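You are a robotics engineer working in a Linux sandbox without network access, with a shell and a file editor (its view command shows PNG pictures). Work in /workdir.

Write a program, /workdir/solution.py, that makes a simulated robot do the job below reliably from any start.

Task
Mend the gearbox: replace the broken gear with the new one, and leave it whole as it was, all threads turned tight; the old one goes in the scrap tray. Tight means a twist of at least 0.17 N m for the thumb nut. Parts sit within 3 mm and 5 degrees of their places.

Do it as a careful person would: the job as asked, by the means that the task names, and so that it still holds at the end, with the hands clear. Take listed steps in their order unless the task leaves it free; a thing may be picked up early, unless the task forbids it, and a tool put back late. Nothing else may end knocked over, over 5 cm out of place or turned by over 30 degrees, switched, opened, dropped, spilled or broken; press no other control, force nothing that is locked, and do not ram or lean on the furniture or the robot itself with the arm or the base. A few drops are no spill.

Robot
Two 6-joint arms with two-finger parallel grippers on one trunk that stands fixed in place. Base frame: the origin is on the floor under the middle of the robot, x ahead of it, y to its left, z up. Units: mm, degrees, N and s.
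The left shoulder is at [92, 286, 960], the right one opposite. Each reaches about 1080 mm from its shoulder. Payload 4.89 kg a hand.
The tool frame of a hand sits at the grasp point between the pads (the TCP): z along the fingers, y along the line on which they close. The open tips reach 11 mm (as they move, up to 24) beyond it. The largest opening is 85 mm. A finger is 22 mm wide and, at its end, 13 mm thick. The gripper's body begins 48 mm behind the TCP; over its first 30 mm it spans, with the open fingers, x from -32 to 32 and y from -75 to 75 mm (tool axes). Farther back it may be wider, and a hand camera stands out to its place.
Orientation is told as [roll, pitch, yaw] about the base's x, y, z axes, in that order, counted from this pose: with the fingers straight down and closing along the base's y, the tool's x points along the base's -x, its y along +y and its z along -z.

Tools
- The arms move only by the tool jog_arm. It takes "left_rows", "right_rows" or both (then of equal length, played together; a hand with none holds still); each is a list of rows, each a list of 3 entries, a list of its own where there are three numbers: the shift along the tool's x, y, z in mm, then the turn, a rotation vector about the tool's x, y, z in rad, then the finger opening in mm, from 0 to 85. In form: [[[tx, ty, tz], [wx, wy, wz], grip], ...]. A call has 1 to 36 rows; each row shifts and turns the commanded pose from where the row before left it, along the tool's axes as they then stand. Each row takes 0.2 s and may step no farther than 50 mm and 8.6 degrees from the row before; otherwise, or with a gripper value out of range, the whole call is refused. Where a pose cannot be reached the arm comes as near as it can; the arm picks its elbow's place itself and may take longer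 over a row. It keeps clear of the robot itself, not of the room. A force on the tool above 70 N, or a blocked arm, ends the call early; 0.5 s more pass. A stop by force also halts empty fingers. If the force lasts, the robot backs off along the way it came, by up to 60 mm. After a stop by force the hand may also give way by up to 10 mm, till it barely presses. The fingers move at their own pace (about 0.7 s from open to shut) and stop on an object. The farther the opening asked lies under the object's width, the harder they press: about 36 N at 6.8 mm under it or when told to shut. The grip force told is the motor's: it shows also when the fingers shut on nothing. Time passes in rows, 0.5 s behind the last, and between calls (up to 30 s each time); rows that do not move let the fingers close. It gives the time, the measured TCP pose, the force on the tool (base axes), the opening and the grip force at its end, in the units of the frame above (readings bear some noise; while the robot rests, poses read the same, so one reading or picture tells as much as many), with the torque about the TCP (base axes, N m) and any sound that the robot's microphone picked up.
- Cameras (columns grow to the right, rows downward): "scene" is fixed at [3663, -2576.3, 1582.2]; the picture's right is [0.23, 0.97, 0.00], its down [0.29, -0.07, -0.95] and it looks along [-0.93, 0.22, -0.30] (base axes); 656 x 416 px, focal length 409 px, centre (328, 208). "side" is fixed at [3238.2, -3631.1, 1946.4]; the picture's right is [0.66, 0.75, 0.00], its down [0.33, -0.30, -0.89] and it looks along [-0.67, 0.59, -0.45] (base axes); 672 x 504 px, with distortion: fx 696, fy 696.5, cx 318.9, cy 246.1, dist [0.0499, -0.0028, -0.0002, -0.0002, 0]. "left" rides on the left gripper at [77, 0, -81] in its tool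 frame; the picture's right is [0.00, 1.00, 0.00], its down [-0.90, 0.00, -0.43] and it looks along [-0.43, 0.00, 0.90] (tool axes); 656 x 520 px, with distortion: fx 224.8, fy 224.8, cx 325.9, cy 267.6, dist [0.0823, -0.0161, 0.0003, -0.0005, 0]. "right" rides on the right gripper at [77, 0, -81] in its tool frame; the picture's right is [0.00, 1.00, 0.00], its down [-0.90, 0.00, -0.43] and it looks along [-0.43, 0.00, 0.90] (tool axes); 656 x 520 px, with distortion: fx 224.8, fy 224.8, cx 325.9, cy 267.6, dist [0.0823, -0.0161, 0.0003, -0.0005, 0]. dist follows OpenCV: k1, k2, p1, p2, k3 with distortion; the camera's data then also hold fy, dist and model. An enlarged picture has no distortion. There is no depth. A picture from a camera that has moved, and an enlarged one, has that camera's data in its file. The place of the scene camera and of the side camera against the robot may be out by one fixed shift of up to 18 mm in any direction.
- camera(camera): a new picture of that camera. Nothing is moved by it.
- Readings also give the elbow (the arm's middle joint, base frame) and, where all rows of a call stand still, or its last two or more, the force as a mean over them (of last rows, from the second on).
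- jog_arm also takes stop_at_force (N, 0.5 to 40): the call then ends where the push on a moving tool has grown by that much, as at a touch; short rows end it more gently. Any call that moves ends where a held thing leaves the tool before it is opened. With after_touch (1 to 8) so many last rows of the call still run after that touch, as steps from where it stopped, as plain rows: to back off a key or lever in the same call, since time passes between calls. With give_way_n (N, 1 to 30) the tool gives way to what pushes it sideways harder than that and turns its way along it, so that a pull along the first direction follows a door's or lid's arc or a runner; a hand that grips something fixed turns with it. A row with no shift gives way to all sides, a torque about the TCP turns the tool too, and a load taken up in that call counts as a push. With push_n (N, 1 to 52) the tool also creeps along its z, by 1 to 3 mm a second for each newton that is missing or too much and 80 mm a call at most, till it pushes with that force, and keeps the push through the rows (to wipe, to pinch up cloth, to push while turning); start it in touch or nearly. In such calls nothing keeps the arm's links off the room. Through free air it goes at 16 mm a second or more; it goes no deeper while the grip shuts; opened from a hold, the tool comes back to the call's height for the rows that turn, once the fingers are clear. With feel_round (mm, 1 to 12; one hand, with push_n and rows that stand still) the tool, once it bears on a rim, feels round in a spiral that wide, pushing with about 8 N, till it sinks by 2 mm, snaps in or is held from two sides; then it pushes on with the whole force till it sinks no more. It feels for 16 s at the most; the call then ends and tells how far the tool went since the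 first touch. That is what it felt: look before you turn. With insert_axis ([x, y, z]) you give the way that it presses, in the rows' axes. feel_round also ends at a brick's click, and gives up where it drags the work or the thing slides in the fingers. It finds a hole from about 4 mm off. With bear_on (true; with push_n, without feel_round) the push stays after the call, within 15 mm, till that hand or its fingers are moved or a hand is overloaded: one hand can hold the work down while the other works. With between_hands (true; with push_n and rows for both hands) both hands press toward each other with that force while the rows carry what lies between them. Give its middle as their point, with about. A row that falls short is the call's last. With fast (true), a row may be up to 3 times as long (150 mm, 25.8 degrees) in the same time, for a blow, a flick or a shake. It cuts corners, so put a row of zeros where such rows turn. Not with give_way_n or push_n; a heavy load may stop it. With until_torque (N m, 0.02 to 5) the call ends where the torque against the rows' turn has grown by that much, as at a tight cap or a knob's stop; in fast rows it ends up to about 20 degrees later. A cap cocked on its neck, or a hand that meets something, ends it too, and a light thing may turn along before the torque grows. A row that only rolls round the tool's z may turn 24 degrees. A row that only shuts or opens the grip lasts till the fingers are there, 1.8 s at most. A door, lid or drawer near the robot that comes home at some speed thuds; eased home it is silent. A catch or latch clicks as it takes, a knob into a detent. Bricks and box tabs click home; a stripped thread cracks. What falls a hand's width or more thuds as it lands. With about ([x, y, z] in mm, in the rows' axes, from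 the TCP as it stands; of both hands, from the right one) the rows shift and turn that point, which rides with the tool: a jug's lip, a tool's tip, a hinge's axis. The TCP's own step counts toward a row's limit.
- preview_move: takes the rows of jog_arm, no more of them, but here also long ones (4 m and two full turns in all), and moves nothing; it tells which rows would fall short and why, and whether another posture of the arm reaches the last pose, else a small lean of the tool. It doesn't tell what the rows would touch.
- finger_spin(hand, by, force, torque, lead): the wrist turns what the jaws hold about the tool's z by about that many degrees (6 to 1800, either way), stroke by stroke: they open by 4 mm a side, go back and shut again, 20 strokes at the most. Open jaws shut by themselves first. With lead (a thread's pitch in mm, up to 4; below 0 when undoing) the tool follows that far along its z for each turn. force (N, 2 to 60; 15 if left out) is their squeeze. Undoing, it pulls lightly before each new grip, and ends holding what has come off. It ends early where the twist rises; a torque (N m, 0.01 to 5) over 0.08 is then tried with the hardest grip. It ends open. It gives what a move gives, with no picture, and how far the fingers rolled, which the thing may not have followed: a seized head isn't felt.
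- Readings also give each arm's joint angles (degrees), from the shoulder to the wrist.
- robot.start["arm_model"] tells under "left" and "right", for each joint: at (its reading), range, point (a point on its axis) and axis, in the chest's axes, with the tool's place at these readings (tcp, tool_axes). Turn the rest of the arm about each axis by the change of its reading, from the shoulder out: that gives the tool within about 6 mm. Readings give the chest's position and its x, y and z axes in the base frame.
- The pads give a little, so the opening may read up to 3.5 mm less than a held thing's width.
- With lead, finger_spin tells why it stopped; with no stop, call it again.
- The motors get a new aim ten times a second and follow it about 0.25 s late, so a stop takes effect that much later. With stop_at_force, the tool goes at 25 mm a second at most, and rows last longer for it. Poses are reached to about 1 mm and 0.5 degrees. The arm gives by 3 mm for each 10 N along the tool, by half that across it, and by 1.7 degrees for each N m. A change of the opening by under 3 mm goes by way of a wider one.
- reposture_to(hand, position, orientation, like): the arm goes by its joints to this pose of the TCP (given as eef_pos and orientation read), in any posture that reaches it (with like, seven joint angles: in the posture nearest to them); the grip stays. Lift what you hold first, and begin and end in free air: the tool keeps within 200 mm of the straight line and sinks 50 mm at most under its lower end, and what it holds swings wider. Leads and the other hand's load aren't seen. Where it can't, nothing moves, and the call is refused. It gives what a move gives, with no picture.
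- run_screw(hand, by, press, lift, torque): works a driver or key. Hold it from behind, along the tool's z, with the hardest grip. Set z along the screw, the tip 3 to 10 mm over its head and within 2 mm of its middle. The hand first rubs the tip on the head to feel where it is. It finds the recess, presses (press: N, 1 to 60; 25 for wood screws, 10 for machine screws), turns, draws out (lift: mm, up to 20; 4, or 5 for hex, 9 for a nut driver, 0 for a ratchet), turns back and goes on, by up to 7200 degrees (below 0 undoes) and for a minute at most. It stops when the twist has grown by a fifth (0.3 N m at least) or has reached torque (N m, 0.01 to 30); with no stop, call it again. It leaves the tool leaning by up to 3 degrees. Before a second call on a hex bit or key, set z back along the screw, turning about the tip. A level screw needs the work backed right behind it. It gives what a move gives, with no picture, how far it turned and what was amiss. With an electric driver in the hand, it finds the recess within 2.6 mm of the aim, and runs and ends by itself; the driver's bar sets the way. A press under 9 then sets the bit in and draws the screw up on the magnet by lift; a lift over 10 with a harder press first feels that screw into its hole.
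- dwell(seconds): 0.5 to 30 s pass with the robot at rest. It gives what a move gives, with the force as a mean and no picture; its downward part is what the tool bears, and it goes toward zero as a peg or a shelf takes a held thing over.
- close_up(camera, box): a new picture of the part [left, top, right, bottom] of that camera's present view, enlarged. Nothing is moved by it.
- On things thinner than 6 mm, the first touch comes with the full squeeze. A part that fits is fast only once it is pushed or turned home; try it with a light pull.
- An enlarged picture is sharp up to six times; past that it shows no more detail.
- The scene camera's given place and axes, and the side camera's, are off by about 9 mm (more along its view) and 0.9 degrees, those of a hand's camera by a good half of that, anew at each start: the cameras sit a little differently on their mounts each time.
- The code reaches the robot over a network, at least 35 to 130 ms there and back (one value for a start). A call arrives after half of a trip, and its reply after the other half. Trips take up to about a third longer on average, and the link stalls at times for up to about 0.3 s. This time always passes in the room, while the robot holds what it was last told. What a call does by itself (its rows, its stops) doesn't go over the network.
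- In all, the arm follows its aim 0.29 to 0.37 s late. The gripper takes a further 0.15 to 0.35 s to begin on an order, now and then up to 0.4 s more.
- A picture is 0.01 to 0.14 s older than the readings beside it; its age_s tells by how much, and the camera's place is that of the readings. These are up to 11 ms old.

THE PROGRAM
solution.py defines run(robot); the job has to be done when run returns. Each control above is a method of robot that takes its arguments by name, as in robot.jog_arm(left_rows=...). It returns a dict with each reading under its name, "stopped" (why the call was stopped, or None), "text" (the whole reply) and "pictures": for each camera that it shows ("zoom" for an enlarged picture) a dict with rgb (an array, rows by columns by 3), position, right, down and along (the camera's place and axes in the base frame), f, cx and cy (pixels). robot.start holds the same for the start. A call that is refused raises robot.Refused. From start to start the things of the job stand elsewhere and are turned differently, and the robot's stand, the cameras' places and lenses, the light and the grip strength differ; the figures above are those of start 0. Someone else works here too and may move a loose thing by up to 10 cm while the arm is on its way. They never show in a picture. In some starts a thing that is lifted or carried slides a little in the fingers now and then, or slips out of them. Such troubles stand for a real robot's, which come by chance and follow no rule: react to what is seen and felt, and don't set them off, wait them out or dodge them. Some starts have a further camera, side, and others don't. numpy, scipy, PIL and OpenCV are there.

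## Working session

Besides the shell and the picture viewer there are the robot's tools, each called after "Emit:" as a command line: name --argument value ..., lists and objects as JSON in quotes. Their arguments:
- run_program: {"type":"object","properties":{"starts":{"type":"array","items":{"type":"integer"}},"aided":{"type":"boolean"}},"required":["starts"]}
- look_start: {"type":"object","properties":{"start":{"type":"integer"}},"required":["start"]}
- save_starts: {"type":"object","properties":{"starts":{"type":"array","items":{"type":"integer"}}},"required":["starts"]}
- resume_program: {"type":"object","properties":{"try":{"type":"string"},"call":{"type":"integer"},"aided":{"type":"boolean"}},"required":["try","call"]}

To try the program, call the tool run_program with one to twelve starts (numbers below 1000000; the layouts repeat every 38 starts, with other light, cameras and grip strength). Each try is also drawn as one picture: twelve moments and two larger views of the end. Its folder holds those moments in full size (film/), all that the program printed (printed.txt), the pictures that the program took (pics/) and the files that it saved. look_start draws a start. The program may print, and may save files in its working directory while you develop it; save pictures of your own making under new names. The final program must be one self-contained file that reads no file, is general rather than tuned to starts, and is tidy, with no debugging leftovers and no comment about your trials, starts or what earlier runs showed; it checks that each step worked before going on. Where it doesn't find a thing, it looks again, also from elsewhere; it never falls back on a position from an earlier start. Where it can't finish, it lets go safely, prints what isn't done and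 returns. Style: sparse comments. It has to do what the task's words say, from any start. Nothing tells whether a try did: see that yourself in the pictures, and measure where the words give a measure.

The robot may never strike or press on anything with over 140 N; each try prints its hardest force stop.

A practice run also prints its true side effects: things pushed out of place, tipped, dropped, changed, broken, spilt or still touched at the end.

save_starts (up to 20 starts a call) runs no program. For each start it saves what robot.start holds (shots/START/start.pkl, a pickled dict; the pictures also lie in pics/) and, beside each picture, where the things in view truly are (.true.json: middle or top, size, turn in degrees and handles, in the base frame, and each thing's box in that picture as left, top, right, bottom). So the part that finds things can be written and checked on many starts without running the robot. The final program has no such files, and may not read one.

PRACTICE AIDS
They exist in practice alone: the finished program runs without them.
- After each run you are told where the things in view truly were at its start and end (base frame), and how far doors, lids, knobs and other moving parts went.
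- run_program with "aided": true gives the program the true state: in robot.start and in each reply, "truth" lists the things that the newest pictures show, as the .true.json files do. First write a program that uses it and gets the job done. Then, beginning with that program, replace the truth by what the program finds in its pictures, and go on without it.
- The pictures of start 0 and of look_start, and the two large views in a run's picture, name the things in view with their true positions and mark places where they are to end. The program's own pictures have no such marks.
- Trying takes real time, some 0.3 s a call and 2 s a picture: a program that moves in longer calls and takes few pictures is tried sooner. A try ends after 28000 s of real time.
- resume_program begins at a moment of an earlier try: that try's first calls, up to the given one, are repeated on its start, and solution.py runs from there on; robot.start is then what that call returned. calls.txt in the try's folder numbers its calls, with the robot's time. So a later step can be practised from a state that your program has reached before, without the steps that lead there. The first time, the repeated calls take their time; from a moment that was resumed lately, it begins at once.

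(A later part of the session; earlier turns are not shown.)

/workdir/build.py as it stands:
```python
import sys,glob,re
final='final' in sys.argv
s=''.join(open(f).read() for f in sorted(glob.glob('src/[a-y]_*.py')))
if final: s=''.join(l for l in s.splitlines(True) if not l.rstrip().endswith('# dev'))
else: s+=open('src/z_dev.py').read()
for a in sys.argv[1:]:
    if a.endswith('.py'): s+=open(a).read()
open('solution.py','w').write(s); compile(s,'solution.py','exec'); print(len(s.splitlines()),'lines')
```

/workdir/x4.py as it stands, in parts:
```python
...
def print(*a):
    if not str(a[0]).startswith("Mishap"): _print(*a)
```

View /workdir/runs/034_start98/film.png

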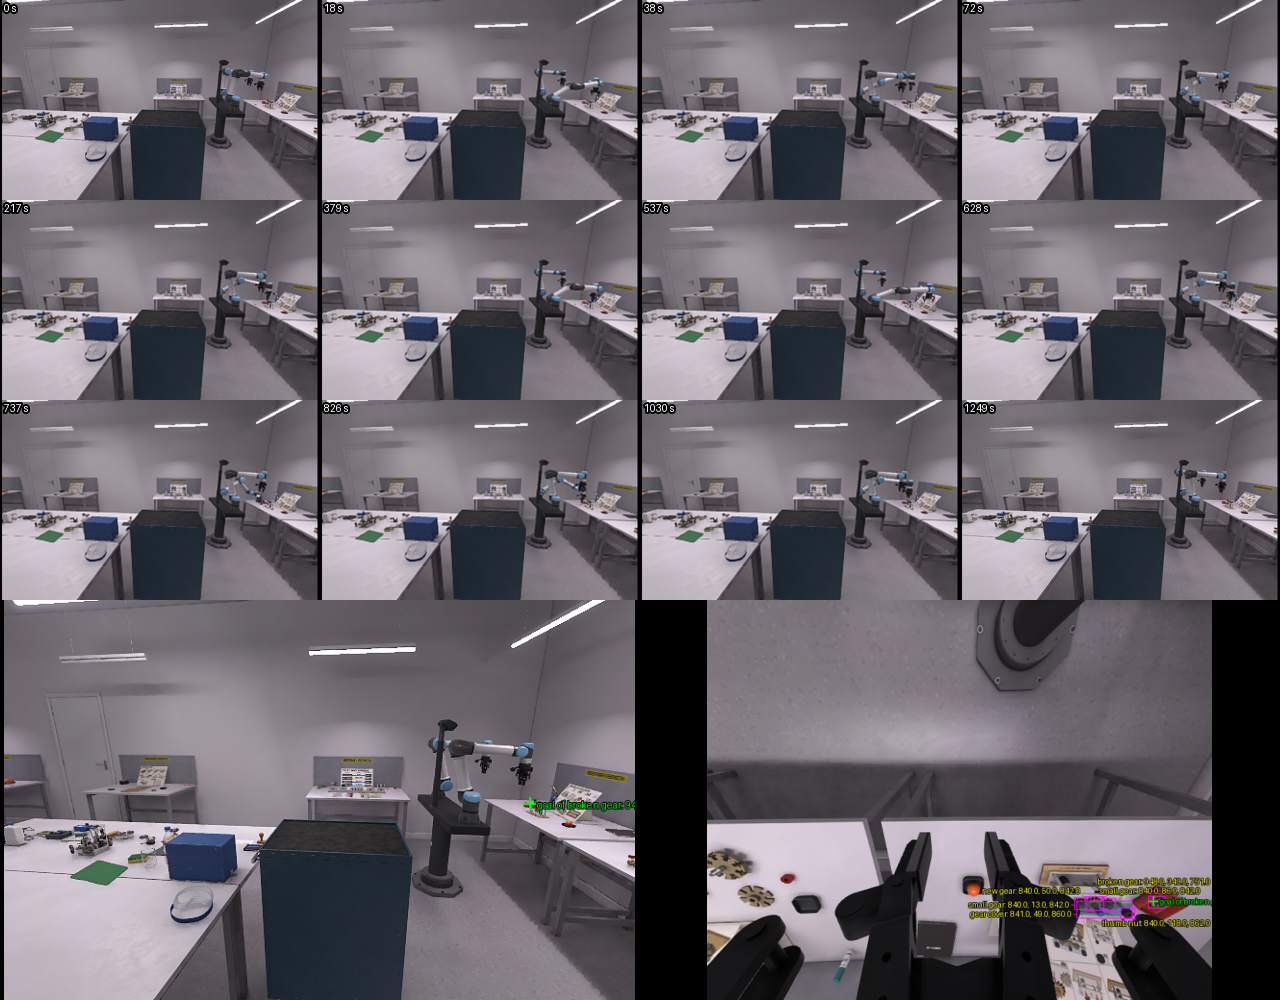

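```bash
cd /workdir && cat pk.py; ls runs/034_start90/pics | grep png | tail -32 | tr '\n' ' '; echo; grep -cE "close_up|camera" runs/034_start90/calls.txt; echo; awk '{print $1":"$4}' runs/034_start98/calls.txt | sed -n 38,250p | grep -v jog_arm | tr '\n' ' '
```

```text
import re,glob,json,numpy as np
from PIL import Image
def pics(r):
    log=open(r+'/log.txt').read().split('\n')
    ks=[int(re.match(r'\[(\d+)\]',l).group(1)) for l in log if re.match(r"\[\d+\] +\S* (close_up|camera) ",l)]
    fs=[f for f in sorted(glob.glob(r+'/pics/*.png')) if '/000_' not in f]
    return dict(zip(ks,fs))
def pic(path):
    d=json.load(open(path[:-4]+'.json')); d['rgb']=np.array(Image.open(path).convert('RGB')); return d
if __name__=='__main__':
    import sys
    P=pics('runs/'+sys.argv[1])
    print(' '.join(P[int(k)] for k in sys.argv[2:]) if sys.argv[2:] else list(P))
038_right.png 044_zoom.png 048_zoom.png 065_zoom.png 066_left.png 086_zoom.png 087_right.png 100_zoom.png 101_right.png 115_zoom.png 121_zoom.png 123_zoom.png 126_zoom.png 134_zoom.png 139_zoom.png 141_zoom.png 149_zoom.png 154_zoom.png 157_zoom.png 165_zoom.png 184_zoom.png 187_zoom.png 194_zoom.png 196_zoom.png 197_right.png 206_right.png 208_zoom.png 210_zoom.png 212_zoom.png 214_zoom.png 221_zoom.png 242_zoom.png 
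49

41:finger_spin 42:finger_spin 43:finger_spin 48:close_up 49:camera 58:finger_spin 59:finger_spin 60:finger_spin 65:close_up 66:camera 72:camera 74:close_up 76:close_up 78:close_up 87:close_up 88:camera 100:close_up 106:close_up 108:close_up 110:close_up 117:close_up 122:close_up 124:close_up 131:close_up 136:close_up 138:close_up 148:camera 150:close_up 152:close_up 154:close_up 162:camera 168:camera 170:close_up 172:close_up 174:close_up 182:camera 188:camera 190:close_up 192:close_up 194:close_up 196:close_up 203:close_up 208:finger_spin 209:finger_spin 210:finger_spin 221:close_up 224:close_up 231:close_up 236:finger_spin 237:finger_spin 238:finger_spin 247:close_up 
```

```bash
cd /workdir && python - <<'E'
import glob
from PIL import Image, ImageDraw
def P(r):
    ks=[int(l.split()[0]) for l in open(r+'/calls.txt') if l.split()[-1] in('camera','close_up')]
    fs=[f for f in sorted(glob.glob(r+'/pics/*.png')) if '/000_' not in f]
    assert len(ks)==len(fs),(len(ks),len(fs))
    return dict(zip(ks,fs))
tiles=[]
for r,ks in (('runs/034_start90',(142,161,168,170,None,None)),('runs/034_start98',(131,136,138,148,150,152,168,170,172,190,196,203))):
    p=P(r)
    if r.endswith('90'): ks=[k for k in p if k>=161][:3]+[k for k in p if k>=161][-3:]
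    for k in ks:
        im=Image.open(p[k]).convert('RGB').rotate(180); im.thumbnail((260,210)); t=Image.new('RGB',(260,210)); t.paste(im); ImageDraw.Draw(t).text((3,3),f"{r[-2:]}:{k}",fill=(255,255,0)); tiles.append(t)
out=Image.new('RGB',(260*6,210*3))
for i,t in enumerate(tiles): out.paste(t,(260*(i%6),210*(i//6)))
out.save('v/mish034.jpg',quality=88)
E
sed -n 138,149p runs/034_start98/calls.txt
```

```text
138 678.7 s close_up
139 680.2 s jog_arm
140 681.9 s jog_arm
141 683.5 s jog_arm
142 684.9 s jog_arm
143 686.0 s jog_arm
144 689.6 s jog_arm
145 691.4 s jog_arm
146 692.9 s jog_arm
147 695.3 s jog_arm
148 695.4 s camera
149 699.0 s jog_arm
```

View /workdir/v/mish034.jpg

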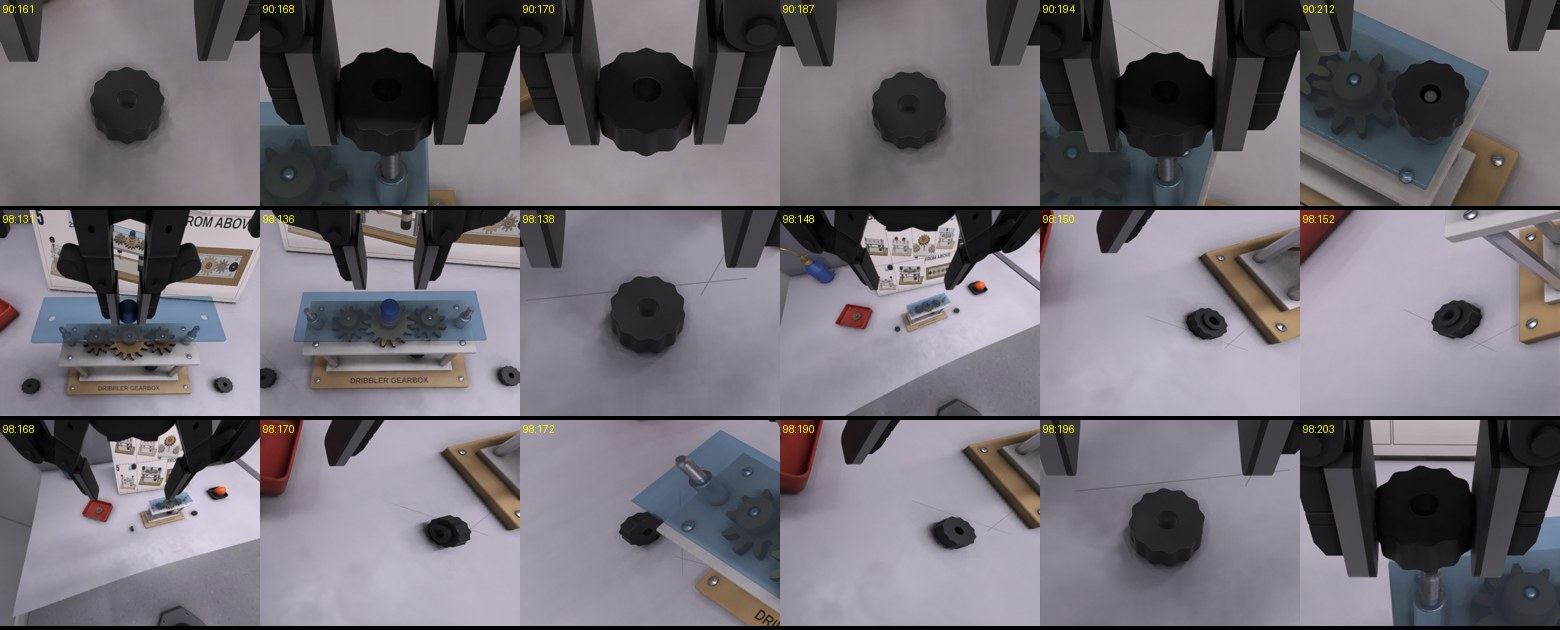

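Emit:
run_program --starts '[100,101,102,103,104,105,106,107,108,109,110,111]'

```text
start 100: the program ran to its end; ended at 1054 s after 186 calls; force stops 0; side effects: none; picture: runs/035_start100/film.png
truly, at the start (base frame, mm): small gear middle [790.0, 87.0, 842.0], turned -72.0 degrees; small gear middle [790.0, 13.0, 842.0], turned -72.0 degrees; new gear middle [707.0, 23.0, 747.0], turned -111.0 degrees; gear cover middle [790.0, 50.0, 860.0], turned -90.0 degrees; thumb nut middle [790.0, 118.0, 862.0], turned -90.0 degrees; thumb nut middle [790.0, -18.0, 862.0], turned -90.0 degrees; broken gear middle [790.0, 50.0, 842.0], turned -90.0 degrees; scrap top [769.0, 289.0, 744.0], turned -121.0 degrees; scrap tray middle [769.0, 289.0, 754.0], turned -121.0 degrees
truly, at the end (base frame, mm): small gear middle [790.0, 87.0, 842.0], turned -72.0 degrees; small gear middle [790.0, 13.0, 842.0], turned -72.0 degrees; new gear middle [790.0, 50.0, 842.0], turned 167.0 degrees; gear cover middle [790.0, 51.0, 860.0], turned -90.0 degrees; thumb nut middle [790.0, 118.0, 862.0], turned -123.0 degrees; thumb nut middle [790.0, -18.0, 862.0], turned -91.0 degrees; broken gear middle [768.0, 288.0, 751.0], turned -149.0 degrees; scrap top [769.0, 289.0, 744.0], turned -121.0 degrees
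The gearbox is mended.

start 101: the program ran to its end; ended at 1151 s after 210 calls; force stops 0; side effects: none; picture: runs/035_start101/film.png
truly, at the start (base frame, mm): small gear middle [840.0, -14.0, 842.0], turned -72.0 degrees; small gear middle [840.0, -87.0, 842.0], turned -72.0 degrees; new gear middle [736.0, -171.0, 747.0], turned -12.0 degrees; gear cover middle [840.0, -50.0, 860.0], turned -90.0 degrees; thumb nut middle [840.0, 18.0, 862.0], turned -90.0 degrees; thumb nut middle [840.0, -118.0, 862.0], turned -90.0 degrees; broken gear middle [840.0, -50.0, 842.0], turned -90.0 degrees; scrap top [891.0, 140.0, 744.0], turned -96.0 degrees; scrap tray middle [891.0, 140.0, 754.0], turned -96.0 degrees
truly, at the end (base frame, mm): small gear middle [840.0, -14.0, 842.0], turned -40.0 degrees; small gear middle [840.0, -87.0, 842.0], turned -72.0 degrees; new gear middle [840.0, -50.0, 842.0], turned 64.0 degrees; gear cover middle [841.0, -51.0, 860.0], turned -90.0 degrees; thumb nut middle [840.0, 18.0, 862.0], turned -151.0 degrees; thumb nut middle [840.0, -118.0, 862.0], turned 87.0 degrees; broken gear middle [891.0, 136.0, 751.0], turned -151.0 degrees; scrap top [891.0, 139.0, 744.0], turned -96.0 degrees
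The gearbox is mended.

start 102: the program ran to its end; ended at 1058 s after 189 calls; force stops 0; side effects: none; picture: runs/035_start102/film.png
truly, at the start (base frame, mm): small gear middle [840.0, -114.0, 842.0], turned -72.0 degrees; small gear middle [840.0, -187.0, 842.0], turned -72.0 degrees; new gear middle [710.0, -152.0, 747.0], turned 1.0 degrees; gear cover middle [840.0, -150.0, 860.0], turned -90.0 degrees; thumb nut middle [840.0, -218.0, 862.0], turned -90.0 degrees; broken gear middle [840.0, -150.0, 842.0], turned -90.0 degrees; scrap top [765.0, 125.0, 744.0], turned -92.0 degrees; scrap tray middle [765.0, 125.0, 754.0], turned -92.0 degrees; orange ball middle [812.0, -352.0, 765.0], turned 161.0 degrees; ball dish middle [812.0, -352.0, 749.0], turned -102.0 degrees
truly, at the end (base frame, mm): small gear middle [840.0, -114.0, 842.0], turned -72.0 degrees; small gear middle [840.0, -187.0, 842.0], turned -72.0 degrees; new gear middle [840.0, -150.0, 842.0], turned 65.0 degrees; gear cover middle [839.0, -151.0, 860.0], turned -90.0 degrees; thumb nut middle [840.0, -82.0, 862.0], turned -121.0 degrees; thumb nut middle [840.0, -218.0, 862.0], turned -91.0 degrees; broken gear middle [768.0, 125.0, 751.0], turned -180.0 degrees; scrap top [765.0, 125.0, 744.0], turned -92.0 degrees
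The gearbox is mended.

start 103: the program ran to its end; ended at 1137 s after 205 calls; force stops 0; side effects: none; picture: runs/035_start103/film.png
truly, at the start (base frame, mm): small gear middle [790.0, 37.0, 842.0], turned -72.0 degrees; small gear middle [790.0, -37.0, 842.0], turned -72.0 degrees; new gear middle [838.0, -143.0, 747.0], turned 94.0 degrees; gear cover middle [790.0, 0.0, 860.0], turned -90.0 degrees; thumb nut middle [790.0, 68.0, 862.0], turned -90.0 degrees; thumb nut middle [790.0, -68.0, 862.0], turned -90.0 degrees; broken gear middle [790.0, 0.0, 842.0], turned -90.0 degrees; scrap top [865.0, 262.0, 744.0], turned -105.0 degrees; scrap tray middle [865.0, 262.0, 754.0], turned -105.0 degrees
truly, at the end (base frame, mm): small gear middle [790.0, 37.0, 842.0], turned -75.0 degrees; small gear middle [790.0, -37.0, 842.0], turned -73.0 degrees; new gear middle [790.0, 0.0, 842.0], turned 95.0 degrees; gear cover middle [790.0, 1.0, 860.0], turned -90.0 degrees; thumb nut middle [790.0, 68.0, 862.0], turned 151.0 degrees; thumb nut middle [790.0, -68.0, 862.0], turned -146.0 degrees; broken gear middle [862.0, 261.0, 751.0], turned -150.0 degrees; scrap top [865.0, 262.0, 744.0], turned -105.0 degrees
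The gearbox is mended.

start 104: the program ran to its end; ended at 1077 s after 185 calls; force stops 0; side effects: none; picture: runs/035_start104/film.png
truly, at the start (base frame, mm): small gear middle [840.0, 86.0, 842.0], turned -72.0 degrees; small gear middle [840.0, 13.0, 842.0], turned -72.0 degrees; new gear middle [700.0, 216.0, 747.0], turned 100.0 degrees; gear cover middle [840.0, 50.0, 860.0], turned -90.0 degrees; thumb nut middle [840.0, 118.0, 862.0], turned -90.0 degrees; thumb nut middle [840.0, -18.0, 862.0], turned -90.0 degrees; broken gear middle [840.0, 50.0, 842.0], turned -90.0 degrees; scrap top [1019.0, 275.0, 744.0], turned -112.0 degrees
truly, at the end (base frame, mm): small gear middle [840.0, 86.0, 842.0], turned -72.0 degrees; small gear middle [840.0, 13.0, 842.0], turned -72.0 degrees; new gear middle [840.0, 50.0, 842.0], turned 14.0 degrees; gear cover middle [840.0, 50.0, 860.0], turned -90.0 degrees; thumb nut middle [840.0, 118.0, 862.0], turned -131.0 degrees; thumb nut middle [840.0, -18.0, 862.0], turned -121.0 degrees; broken gear middle [1019.0, 273.0, 751.0], turned 0.0 degrees; scrap top [1018.0, 275.0, 744.0], turned -112.0 degrees
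The gearbox is mended.

start 105: the program ran to its end; ended at 1118 s after 314 calls; force stops 0; side effects: none; picture: runs/035_start105/film.png
truly, at the start (base frame, mm): small gear middle [790.0, 86.0, 842.0], turned -72.0 degrees; small gear middle [790.0, 13.0, 842.0], turned -72.0 degrees; new gear middle [654.0, -197.0, 747.0], turned 71.0 degrees; gear cover middle [790.0, 50.0, 860.0], turned -90.0 degrees; thumb nut middle [790.0, 118.0, 862.0], turned -90.0 degrees; thumb nut middle [790.0, -18.0, 862.0], turned -90.0 degrees; broken gear middle [790.0, 50.0, 842.0], turned -90.0 degrees; scrap top [804.0, 357.0, 744.0], turned -91.0 degrees; scrap tray middle [804.0, 357.0, 754.0], turned -91.0 degrees; orange ball middle [782.0, -330.0, 765.0], turned 162.0 degrees
truly, at the end (base frame, mm): small gear middle [790.0, 86.0, 842.0], turned -72.0 degrees; small gear middle [790.0, 13.0, 842.0], turned -72.0 degrees; new gear middle [654.0, -197.0, 747.0], turned 71.0 degrees; gear cover middle [670.0, 76.0, 749.0], turned -90.0 degrees; thumb nut middle [762.0, 209.0, 746.0], turned -150.0 degrees; thumb nut middle [760.0, -104.0, 746.0], turned 150.0 degrees; broken gear middle [690.0, -101.0, 747.0], turned 82.0 degrees; scrap top [804.0, 357.0, 744.0], turned -91.0 degrees
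Mishap: the broken gear slipped out of the fingers
Mishap: the broken gear was not taken: the fingers missed it
Mishap: the broken gear was not taken: the fingers met something
Mishap: the broken gear was not taken: the fingers missed it
Mishap: the broken gear was not taken: the fingers missed it
Mishap: the broken gear was not taken: the fingers missed it
Mishap: the broken gear was not taken: the fingers missed it
Mishap: the broken gear was not taken: the fingers missed it
Mishap: the broken gear was not taken: the fingers missed it
Mishap: the broken gear was not taken: the fingers missed it
Mishap: the broken gear was not taken: the fingers missed it
Mishap: the broken gear was not taken: the fingers missed it
Not done: putting the broken gear in the scrap tray; fitting the new gear; fitting the cover; tightening the first thumb nut; tightening the second thumb nut

start 106: the program ran to its end; ended at 1099 s after 186 calls; force stops 0; side effects: none; picture: runs/035_start106/film.png
truly, at the start (base frame, mm): small gear middle [840.0, -14.0, 842.0], turned -72.0 degrees; small gear middle [840.0, -87.0, 842.0], turned -72.0 degrees; new gear middle [777.0, -190.0, 747.0], turned 64.0 degrees; gear cover middle [840.0, -50.0, 860.0], turned -90.0 degrees; thumb nut middle [840.0, 18.0, 862.0], turned -90.0 degrees; thumb nut middle [840.0, -118.0, 862.0], turned -90.0 degrees; broken gear middle [840.0, -50.0, 842.0], turned -90.0 degrees; scrap top [813.0, 129.0, 744.0], turned -59.0 degrees; scrap tray middle [813.0, 129.0, 754.0], turned -59.0 degrees
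truly, at the end (base frame, mm): small gear middle [840.0, -14.0, 842.0], turned -72.0 degrees; small gear middle [840.0, -87.0, 842.0], turned -72.0 degrees; new gear middle [840.0, -51.0, 842.0], turned 116.0 degrees; gear cover middle [840.0, -50.0, 860.0], turned -90.0 degrees; thumb nut middle [840.0, 18.0, 862.0], turned -163.0 degrees; thumb nut middle [840.0, -118.0, 862.0], turned -122.0 degrees; broken gear middle [815.0, 130.0, 751.0], turned -120.0 degrees; scrap top [813.0, 128.0, 744.0], turned -59.0 degrees
The gearbox is mended.

start 107: the program ran to its end; ended at 1222 s after 224 calls; force stops 0; side effects: none; picture: runs/035_start107/film.png
truly, at the start (base frame, mm): small gear middle [790.0, 37.0, 842.0], turned -72.0 degrees; small gear middle [790.0, -37.0, 842.0], turned -72.0 degrees; new gear middle [737.0, -206.0, 747.0], turned 40.0 degrees; gear cover middle [790.0, 0.0, 860.0], turned -90.0 degrees; thumb nut middle [790.0, -68.0, 862.0], turned -90.0 degrees; broken gear middle [790.0, 0.0, 842.0], turned -90.0 degrees; scrap top [777.0, 215.0, 744.0], turned -87.0 degrees
truly, at the end (base frame, mm): small gear middle [790.0, 37.0, 842.0], turned -72.0 degrees; small gear middle [790.0, -37.0, 842.0], turned -72.0 degrees; new gear middle [790.0, 0.0, 842.0], turned 141.0 degrees; gear cover middle [791.0, 0.0, 860.0], turned -90.0 degrees; thumb nut middle [790.0, 68.0, 862.0], turned -125.0 degrees; thumb nut middle [790.0, -68.0, 862.0], turned -126.0 degrees; broken gear middle [777.0, 215.0, 751.0], turned -148.0 degrees; scrap top [776.0, 215.0, 744.0], turned -87.0 degrees
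The gearbox is mended.

start 108: the program ran to its end; ended at 1374 s after 311 calls; force stops 0; side effects: none; picture: runs/035_start108/film.png
truly, at the start (base frame, mm): small gear middle [790.0, -64.0, 842.0], turned -72.0 degrees; small gear middle [790.0, -137.0, 842.0], turned -72.0 degrees; new gear middle [718.0, -139.0, 747.0], turned 124.0 degrees; gear cover middle [790.0, -100.0, 860.0], turned -90.0 degrees; thumb nut middle [790.0, -32.0, 862.0], turned -90.0 degrees; thumb nut middle [790.0, -168.0, 862.0], turned -90.0 degrees; broken gear middle [790.0, -100.0, 842.0], turned -90.0 degrees; scrap top [735.0, 126.0, 744.0], turned -107.0 degrees
truly, at the end (base frame, mm): small gear middle [790.0, -64.0, 842.0], turned -72.0 degrees; small gear middle [790.0, -137.0, 842.0], turned -72.0 degrees; new gear middle [790.0, -100.0, 842.0], turned -142.0 degrees; gear cover middle [790.0, -100.0, 860.0], turned -90.0 degrees; thumb nut middle [790.0, -32.0, 862.0], turned -118.0 degrees; thumb nut middle [790.0, -168.0, 862.0], turned 87.0 degrees; broken gear middle [736.0, 126.0, 751.0], turned 169.0 degrees; scrap top [735.0, 126.0, 744.0], turned -107.0 degrees
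Mishap: the thumb nut slipped out of the fingers
The gearbox is mended.

start 109: the program ran to its end; ended at 1170 s after 221 calls; force stops 0; side effects: none; picture: runs/035_start109/film.png
truly, at the start (base frame, mm): small gear middle [840.0, 36.0, 842.0], turned -72.0 degrees; small gear middle [840.0, -37.0, 842.0], turned -72.0 degrees; new gear middle [822.0, -205.0, 747.0], turned -150.0 degrees; gear cover middle [840.0, 0.0, 860.0], turned -90.0 degrees; thumb nut middle [840.0, 68.0, 862.0], turned -90.0 degrees; thumb nut middle [840.0, -68.0, 862.0], turned -90.0 degrees; broken gear middle [840.0, 0.0, 842.0], turned -90.0 degrees; scrap top [793.0, 190.0, 744.0], turned -104.0 degrees; orange ball middle [940.0, -283.0, 765.0], turned 169.0 degrees; ball dish middle [940.0, -283.0, 749.0], turned -94.0 degrees; scrap tray middle [793.0, 190.0, 754.0], turned -104.0 degrees
truly, at the end (base frame, mm): small gear middle [840.0, 36.0, 842.0], turned -72.0 degrees; small gear middle [840.0, -37.0, 842.0], turned -72.0 degrees; new gear middle [840.0, 0.0, 842.0], turned -64.0 degrees; gear cover middle [840.0, 0.0, 860.0], turned -91.0 degrees; thumb nut middle [840.0, 68.0, 862.0], turned 180.0 degrees; thumb nut middle [840.0, -68.0, 862.0], turned -119.0 degrees; broken gear middle [792.0, 188.0, 751.0], turned -150.0 degrees; scrap top [792.0, 189.0, 744.0], turned -104.0 degrees
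The gearbox is mended.

start 110: the program ran to its end; ended at 963 s after 268 calls; force stops 0; side effects: gb cover on the floor; picture: runs/035_start110/film.png
truly, at the start (base frame, mm): small gear middle [790.0, 36.0, 842.0], turned -72.0 degrees; small gear middle [790.0, -37.0, 842.0], turned -72.0 degrees; new gear middle [856.0, -196.0, 747.0], turned 158.0 degrees; gear cover middle [790.0, 0.0, 860.0], turned -90.0 degrees; thumb nut middle [790.0, 68.0, 862.0], turned -90.0 degrees; thumb nut middle [790.0, -68.0, 862.0], turned -90.0 degrees; broken gear middle [790.0, 0.0, 842.0], turned -90.0 degrees; scrap top [801.0, 307.0, 744.0], turned -96.0 degrees
truly, at the end (base frame, mm): small gear middle [790.0, 36.0, 842.0], turned -72.0 degrees; small gear middle [790.0, -37.0, 842.0], turned -73.0 degrees; new gear middle [790.0, -1.0, 842.0], turned -115.0 degrees; gear cover middle [349.0, 412.0, 9.0], turned 87.0 degrees; thumb nut middle [761.0, 165.0, 746.0], turned -150.0 degrees; thumb nut middle [760.0, -166.0, 746.0], turned -30.0 degrees; broken gear middle [804.0, 307.0, 751.0], turned -30.0 degrees; scrap top [801.0, 307.0, 744.0], turned -96.0 degrees
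Mishap: the cover slipped out of the fingers
Mishap: the cover is not in sight
Mishap: the cover is not in sight
Not done: fitting the cover; tightening the first thumb nut; tightening the second thumb nut

start 111: the program ran to its end; ended at 1083 s after 187 calls; force stops 0; side effects: none; picture: runs/035_start111/film.png
truly, at the start (base frame, mm): small gear middle [790.0, -14.0, 842.0], turned -72.0 degrees; small gear middle [790.0, -87.0, 842.0], turned -72.0 degrees; new gear middle [693.0, -297.0, 747.0], turned -89.0 degrees; gear cover middle [790.0, -50.0, 860.0], turned -90.0 degrees; thumb nut middle [790.0, 18.0, 862.0], turned -90.0 degrees; thumb nut middle [790.0, -118.0, 862.0], turned -90.0 degrees; broken gear middle [790.0, -50.0, 842.0], turned -90.0 degrees; scrap top [808.0, 206.0, 744.0], turned -107.0 degrees; scrap tray middle [808.0, 206.0, 754.0], turned -107.0 degrees; orange ball middle [844.0, -406.0, 765.0], turned -168.0 degrees; ball dish middle [844.0, -406.0, 749.0], turned -72.0 degrees
truly, at the end (base frame, mm): small gear middle [790.0, -14.0, 842.0], turned -72.0 degrees; small gear middle [790.0, -87.0, 842.0], turned -72.0 degrees; new gear middle [790.0, -50.0, 842.0], turned -13.0 degrees; gear cover middle [789.0, -51.0, 860.0], turned -90.0 degrees; thumb nut middle [790.0, 18.0, 862.0], turned -63.0 degrees; thumb nut middle [790.0, -118.0, 862.0], turned -152.0 degrees; broken gear middle [808.0, 207.0, 751.0], turned 0.0 degrees; scrap top [808.0, 206.0, 744.0], turned -107.0 degrees
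The gearbox is mended.
```

```bash
cd /workdir && cat > fm.py <<'E'
"""fm.py RUN_startN out lo hi [cols w] : montage of the program's pictures between two call numbers"""
import glob,sys
from PIL import Image, ImageDraw
def P(r):
    ks=[int(l.split()[0]) for l in open(r+'/calls.txt') if l.split()[-1] in('camera','close_up')]
    fs=[f for f in sorted(glob.glob(r+'/pics/*.png')) if '/000_' not in f]
    return dict(zip(ks,fs))
if __name__=='__main__':
    r,out,lo,hi=sys.argv[1:5]; cols=int(sys.argv[5]) if sys.argv[5:] else 5; w=int(sys.argv[6]) if sys.argv[6:] else 300; h=int(w*.8)
    tiles=[]
    for k,f in P('runs/'+r).items():
        if int(lo)<=k<=int(hi):
            im=Image.open(f).convert('RGB').rotate(180); s=min(w/im.width,h/im.height); im=im.resize((int(im.width*s),int(im.height*s)),Image.LANCZOS)
            t=Image.new('RGB',(w,h)); t.paste(im); ImageDraw.Draw(t).text((3,3),f"{k} {f.split('_')[-1][:-4]}",fill=(255,255,0)); tiles.append(t)
    o=Image.new('RGB',(w*cols,h*((len(tiles)+cols-1)//cols)))
    for i,t in enumerate(tiles): o.paste(t,(w*(i%cols),h*(i//cols)))
    o.save(out,quality=88); print(len(tiles))
E
python fm.py 035_start110 v/a.jpg 72 175 5 300; awk '{printf "%s:%s:%s ", $1,$2,substr($4,1,3)}' runs/035_start110/calls.txt | cut -d' ' -f70-175
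```

```text
30
70:526.4:jog 71:528.0:jog 72:529.5:jog 73:533.2:jog 74:534.4:jog 75:536.2:jog 76:538.0:jog 77:539.8:jog 78:541.0:jog 79:544.7:jog 80:544.8:clo 81:545.3:cam 82:546.8:jog 83:549.9:jog 84:551.7:jog 85:553.3:jog 86:556.4:jog 87:559.9:jog 88:561.1:jog 89:562.9:jog 90:564.6:jog 91:566.4:jog 92:567.6:jog 93:572.5:jog 94:572.6:clo 95:574.2:jog 96:575.3:jog 97:578.8:jog 98:580.3:jog 99:582.9:jog 100:583.0:clo 101:586.7:jog 102:586.8:clo 103:591.9:jog 104:595.9:jog 105:596.0:clo 106:597.6:jog 107:599.4:jog 108:600.9:jog 109:602.4:jog 110:603.5:jog 111:609.0:jog 112:609.1:clo 113:611.4:jog 114:616.9:jog 115:618.5:jog 116:621.3:jog 117:621.4:clo 118:628.5:jog 119:628.6:clo 120:630.2:jog 121:632.0:jog 122:633.5:jog 123:634.9:jog 124:636.1:jog 125:639.6:jog 126:641.4:jog 127:643.0:jog 128:646.3:jog 129:649.9:jog 130:650.0:cam 131:653.1:jog 132:653.2:clo 133:656.7:jog 134:656.8:clo 135:661.4:jog 136:661.5:clo 137:665.5:jog 138:669.4:jog 139:669.5:clo 140:672.9:jog 141:673.0:clo 142:678.5:jog 143:678.6:clo 144:683.3:jog 145:687.1:jog 146:687.2:cam 147:692.5:jog 148:692.6:cam 149:696.3:jog 150:696.4:cam 151:698.6:jog 152:703.2:jog 153:703.3:clo 154:707.8:jog 155:707.9:clo 156:711.1:jog 157:711.2:clo 158:716.0:jog 159:716.1:clo 160:720.9:jog 161:721.0:clo 162:726.8:jog 163:726.9:clo 164:730.5:jog 165:734.6:jog 166:734.7:clo 167:738.1:jog 168:738.2:clo 169:742.0:jog 170:742.2:clo 171:746.8:jog 172:750.9:jog 173:751.0:clo 174:754.5:jog 175:754.6:clo
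```

View /workdir/v/a.jpg

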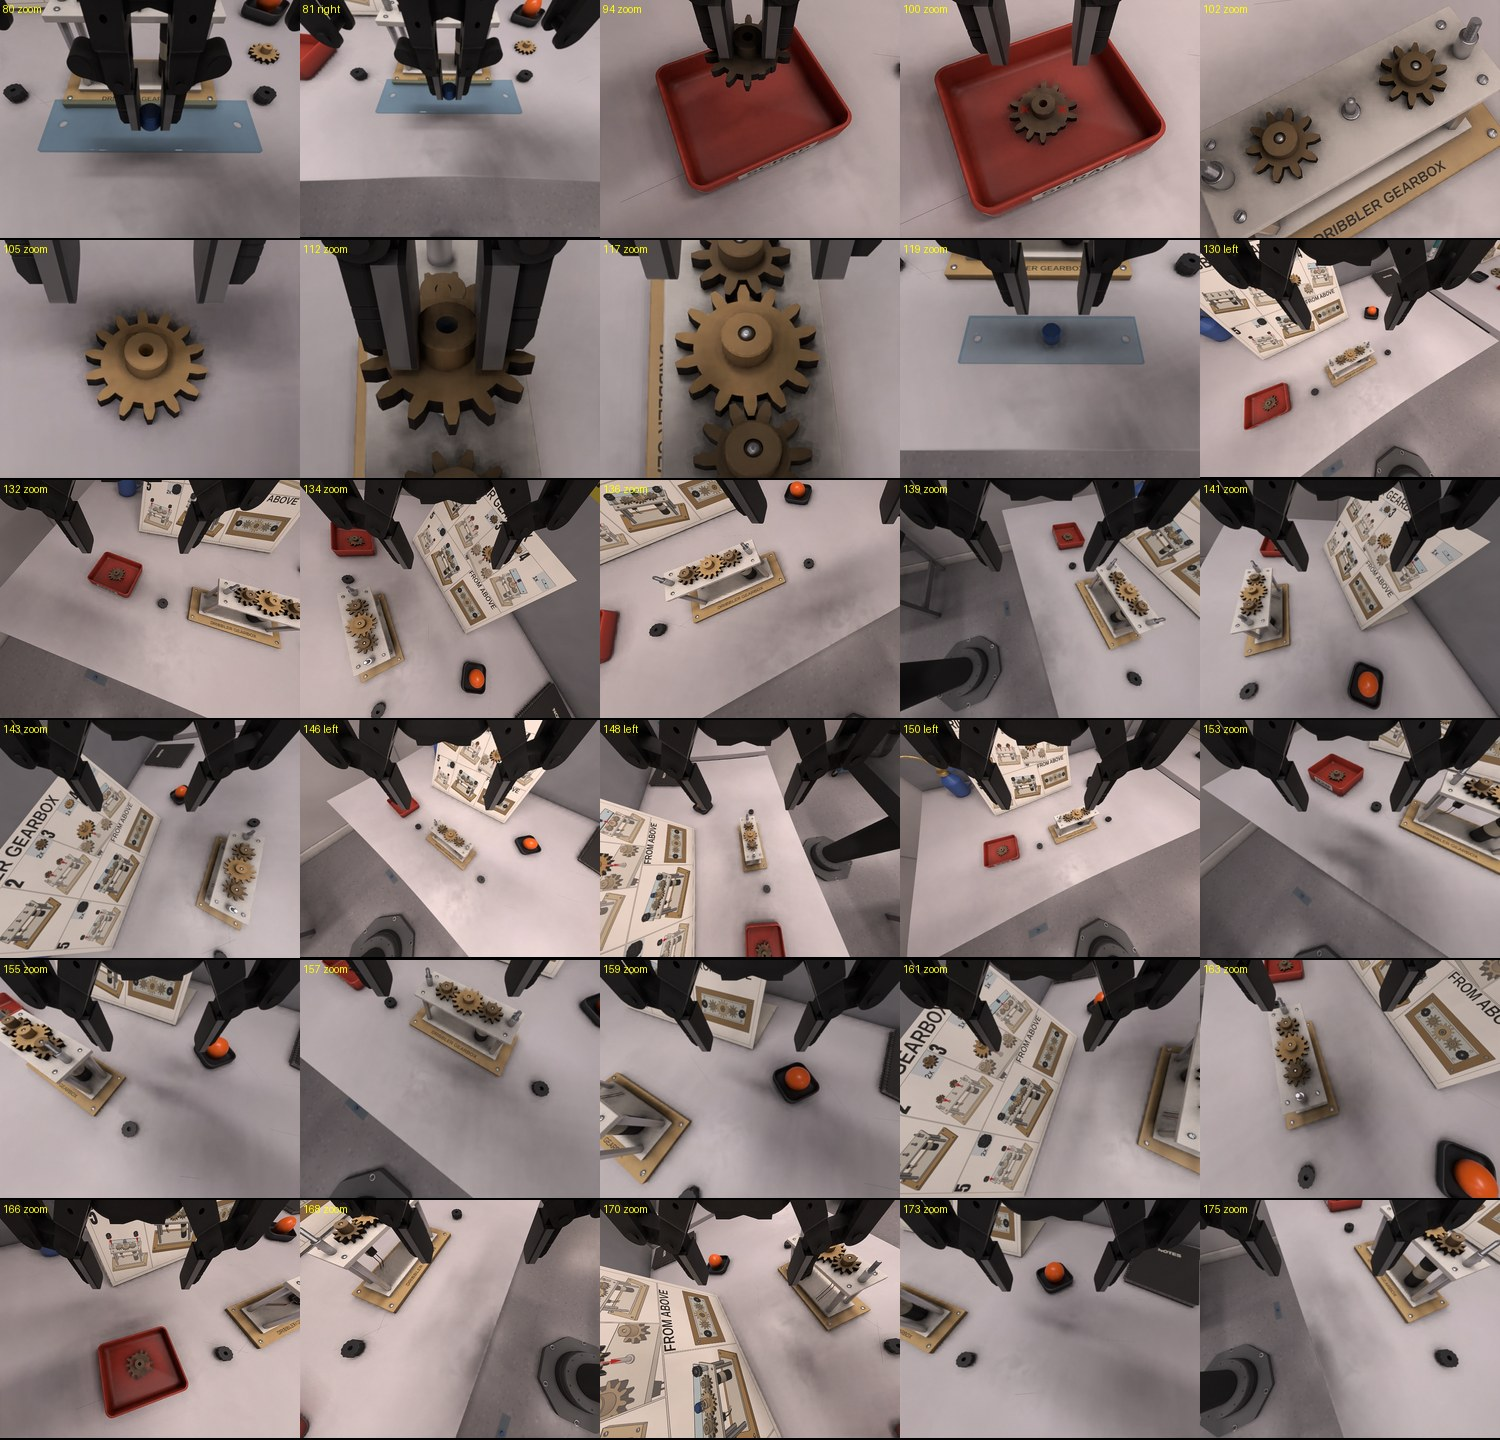

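```bash
cd /workdir && python fm.py 035_start105 v/a.jpg 85 165 5 300; python build.py
```

```text
23
1730 lines
```

View /workdir/v/a.jpg

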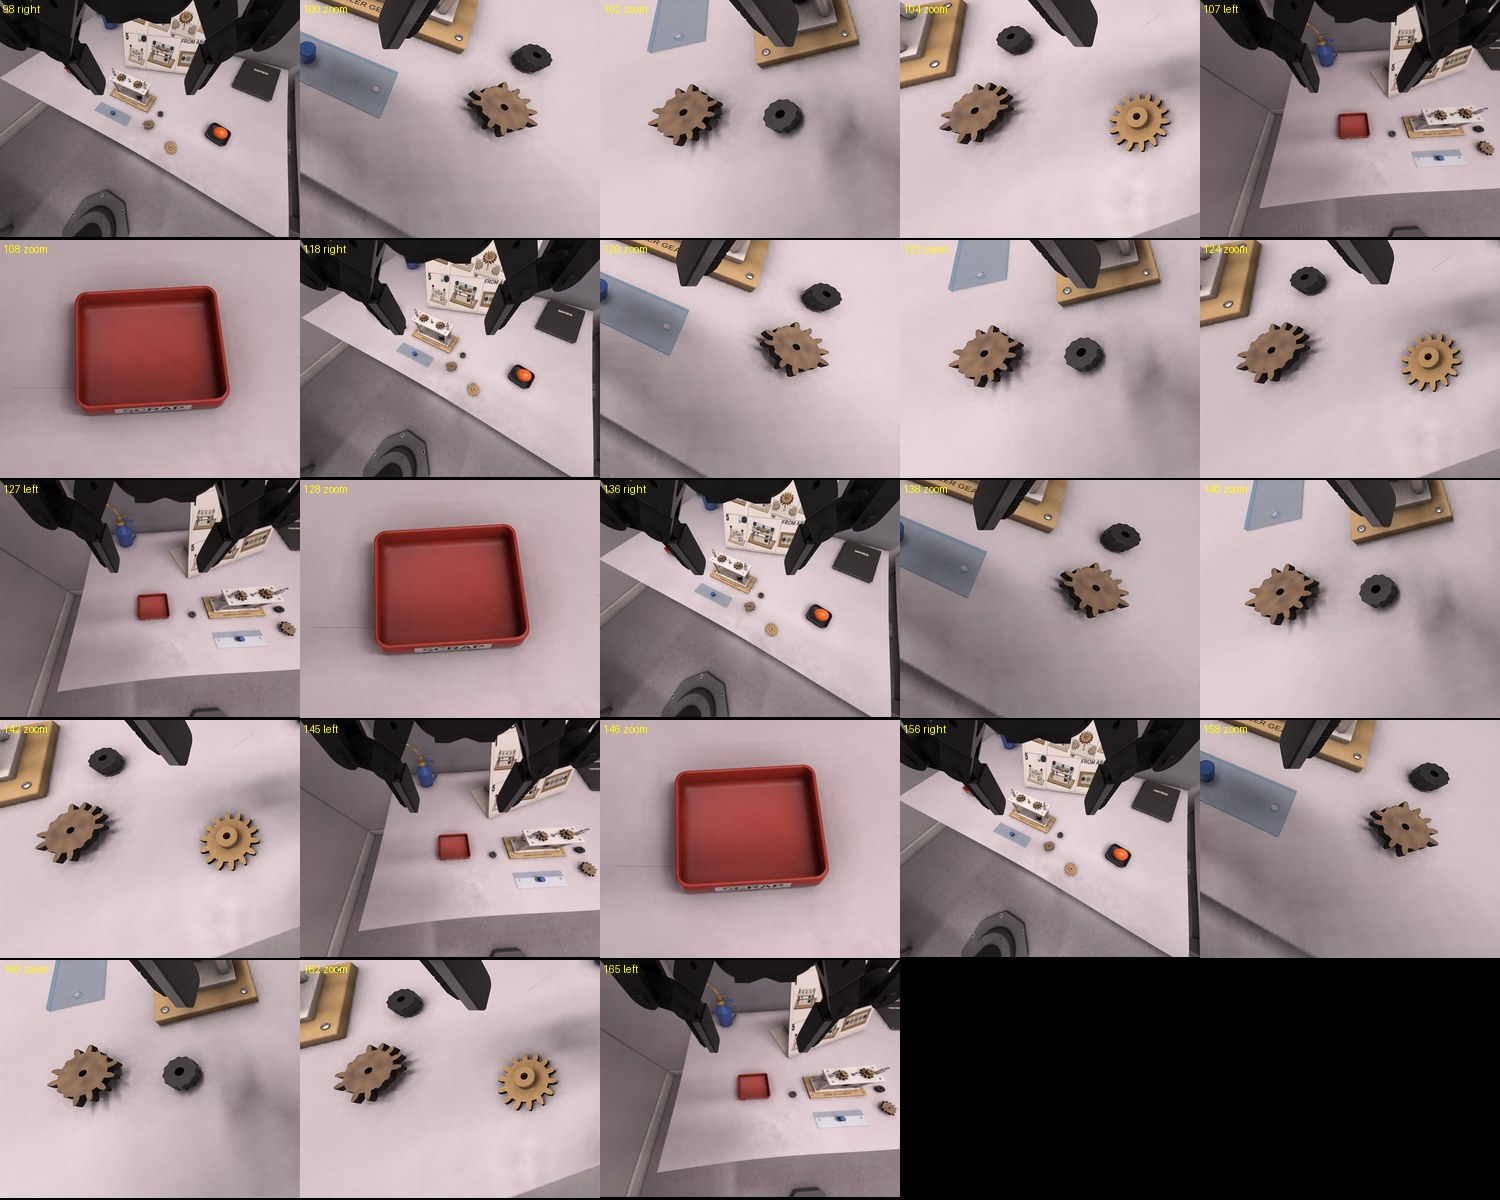

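Emit:
run_program --starts '[105,110,101]'

```text
start 105: the program ran to its end; ended at 1231 s after 252 calls; force stops 0; side effects: none; picture: runs/036_start105/film.png
truly, at the start (base frame, mm): small gear middle [790.0, 86.0, 842.0], turned -72.0 degrees; small gear middle [790.0, 13.0, 842.0], turned -72.0 degrees; new gear middle [654.0, -197.0, 747.0], turned 71.0 degrees; gear cover middle [790.0, 50.0, 860.0], turned -90.0 degrees; thumb nut middle [790.0, 118.0, 862.0], turned -90.0 degrees; thumb nut middle [790.0, -18.0, 862.0], turned -90.0 degrees; broken gear middle [790.0, 50.0, 842.0], turned -90.0 degrees; scrap top [804.0, 357.0, 744.0], turned -91.0 degrees; scrap tray middle [804.0, 357.0, 754.0], turned -91.0 degrees; orange ball middle [782.0, -330.0, 765.0], turned 162.0 degrees
truly, at the end (base frame, mm): small gear middle [790.0, 86.0, 842.0], turned -72.0 degrees; small gear middle [790.0, 13.0, 842.0], turned -72.0 degrees; new gear middle [790.0, 50.0, 842.0], turned 142.0 degrees; gear cover middle [790.0, 50.0, 860.0], turned -90.0 degrees; thumb nut middle [790.0, 118.0, 862.0], turned 176.0 degrees; thumb nut middle [790.0, -18.0, 862.0], turned 88.0 degrees; broken gear middle [807.0, 356.0, 751.0], turned -150.0 degrees; scrap top [804.0, 357.0, 744.0], turned -91.0 degrees
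Mishap: the thumb nut slipped out of the fingers
Mishap: the thumb nut slipped out of the fingers
The gearbox is mended.

start 110: the program ran to its end; ended at 1095 s after 188 calls; force stops 0; side effects: none; picture: runs/036_start110/film.png
truly, at the start (base frame, mm): small gear middle [790.0, 36.0, 842.0], turned -72.0 degrees; small gear middle [790.0, -37.0, 842.0], turned -72.0 degrees; new gear middle [856.0, -196.0, 747.0], turned 158.0 degrees; gear cover middle [790.0, 0.0, 860.0], turned -90.0 degrees; thumb nut middle [790.0, 68.0, 862.0], turned -90.0 degrees; thumb nut middle [790.0, -68.0, 862.0], turned -90.0 degrees; broken gear middle [790.0, 0.0, 842.0], turned -90.0 degrees; scrap top [801.0, 307.0, 744.0], turned -96.0 degrees
truly, at the end (base frame, mm): small gear middle [790.0, 36.0, 842.0], turned -72.0 degrees; small gear middle [790.0, -37.0, 842.0], turned -72.0 degrees; new gear middle [790.0, -1.0, 842.0], turned -116.0 degrees; gear cover middle [790.0, 0.0, 860.0], turned -90.0 degrees; thumb nut middle [790.0, 68.0, 862.0], turned -154.0 degrees; thumb nut middle [790.0, -68.0, 862.0], turned -98.0 degrees; broken gear middle [803.0, 307.0, 751.0], turned 0.0 degrees; scrap top [801.0, 307.0, 744.0], turned -96.0 degrees
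The gearbox is mended.

start 101: the program ran to its end; ended at 1113 s after 203 calls; force stops 0; side effects: none; picture: runs/036_start101/film.png
truly, at the start (base frame, mm): small gear middle [840.0, -14.0, 842.0], turned -72.0 degrees; small gear middle [840.0, -87.0, 842.0], turned -72.0 degrees; new gear middle [736.0, -171.0, 747.0], turned -12.0 degrees; gear cover middle [840.0, -50.0, 860.0], turned -90.0 degrees; thumb nut middle [840.0, 18.0, 862.0], turned -90.0 degrees; thumb nut middle [840.0, -118.0, 862.0], turned -90.0 degrees; broken gear middle [840.0, -50.0, 842.0], turned -90.0 degrees; scrap top [891.0, 140.0, 744.0], turned -96.0 degrees; scrap tray middle [891.0, 140.0, 754.0], turned -96.0 degrees
truly, at the end (base frame, mm): small gear middle [840.0, -14.0, 842.0], turned -72.0 degrees; small gear middle [840.0, -87.0, 842.0], turned -72.0 degrees; new gear middle [840.0, -50.0, 842.0], turned 64.0 degrees; gear cover middle [839.0, -50.0, 860.0], turned -90.0 degrees; thumb nut middle [840.0, 18.0, 862.0], turned -152.0 degrees; thumb nut middle [840.0, -118.0, 862.0], turned 175.0 degrees; broken gear middle [890.0, 135.0, 751.0], turned -150.0 degrees; scrap top [891.0, 139.0, 744.0], turned -96.0 degrees
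Mishap: the thumb nut was not taken: the fingers missed it
The gearbox is mended.
```

```bash
cd /workdir && ls runs/036_start105 | tr '\n' ' ' | cut -c1-600; echo; cat ex7.py | head -60; echo ------; cat x5.py | head -50
```

```text
calls.txt exam_062.pkl exam_204.pkl exam_224.pkl film film.png fit_033_002.jpg fit_035_021.jpg fit_038_022.jpg fit_050_023.jpg fit_074_024.jpg fit_088_025.jpg fit_102_026.jpg fit_111_027.jpg fit_113_028.jpg fit_120_029.jpg fit_128_030.jpg fit_128_031.jpg fit_131_032.jpg fit_138_033.jpg fit_143_034.jpg fit_146_035.jpg fit_153_036.jpg fit_158_037.jpg fit_160_038.jpg fit_167_039.jpg fit_185_040.jpg fit_188_041.jpg fit_226_042.jpg fit_233_043.jpg fit_249_044.jpg log.txt map.png masks.jpg pics printed.txt sil_062a.jpg sil_062b.jpg sil_062c.jpg sil_204a.jpg sil_204b.jpg sil_204c.jpg sil_224a.jpg sil

from ex import *
os.makedirs('v/ex',exist_ok=True)
S['note']=lambda *a: None
ring,lifted=S['ring'],S['lifted']
for f in sys.argv[1:]:
    job,part,views,places=load(f)
    if not views or len(places)>3000: continue
    T=[t for t in truth(f,part) if np.linalg.norm(places-np.array(t[0]),axis=1).min()<10]
    if not T: continue
    os.chdir('v/ex')
    found=S['fallen_poses'](views,[job.unclear(v,part) for v in views],part,places); os.chdir('../..')
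    fr=max(found,key=lambda x:x[1])[0]; out=[]
    for v in views:
        eye=S['unit'](fr.inverse()(v.camera.p)); z=13 if eye[2]>0 else 3.8
        vals=np.array([v.sample(v.channel('light'),v.project(fr(lifted(ring(r,24),z)))) for r in (6,7.5,9)])
        out.append(f"{eye[2]:5.2f} sd {vals.std():.3f} mad {np.abs(vals-np.median(vals)).mean():.3f} rad {np.abs(np.diff(vals,axis=0)).mean():.3f}")
    print(f[-14:-4],T[0][2],round(fr.tilt),' | '.join(out))
------


def _run(robot):
    job = Job(robot); job.survey()
    rng = np.random.default_rng(1)
    for nut in job.nuts:
        hand = job.use(job.seat_hands(nut)[0])
        grasp = Frame(nut.seat.p + nut.grip_height * UP, round(hand.arm(nut.seat)[0] / 30) * 30 + 15)

        def true_yaw():
            T = robot.camera(camera=hand.side)["truth"]; T = T.get("things", T) if isinstance(T, dict) else T
            return min((t for t in T if t["name"] == "thumb nut"), key=lambda t: apart(t["centre"], nut.seat.p))["yaw"]

        def sweep(name, step, count):
            out, yaw0, t0 = [], hand.frame.yaw, true_yaw()
            for k in range(count):
                o = robot.jog_arm(**{hand.side + "_rows": [[[0, 0, 0], [0, 0, -math.radians(step)], 0]]})
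                out.append((wrap(o[hand.side + '_orientation'][2] - yaw0), o[hand.side + '_moment'][2], true_yaw() if k % 3 == 2 else np.nan))
            hand.follow(o, True)
            note("SWEEP", name, t0, [tuple(round(float(v), 2) for v in e) for e in out])

        hand.travel(job.bench, hand.within_reach(grasp.raised(35)), 38, settle=3)
        hand.move(grasp.raised(12), settle=2)
        hand.feel(grasp, 8, 3)
        for k in range(7):
            hand.move(grasp, settle=2)
            hand.spin(-int(rng.uniform(70, 200)), force=20); hand.grip = 38
            r = hand.spin(1800, force=15, torque=SNUG); hand.grip = 38
            snug = true_yaw()
            t = hand.tighten()
            note("FINAL", snug, true_yaw(), t, r[0][-16:])
        hand.draw_back(50)
```

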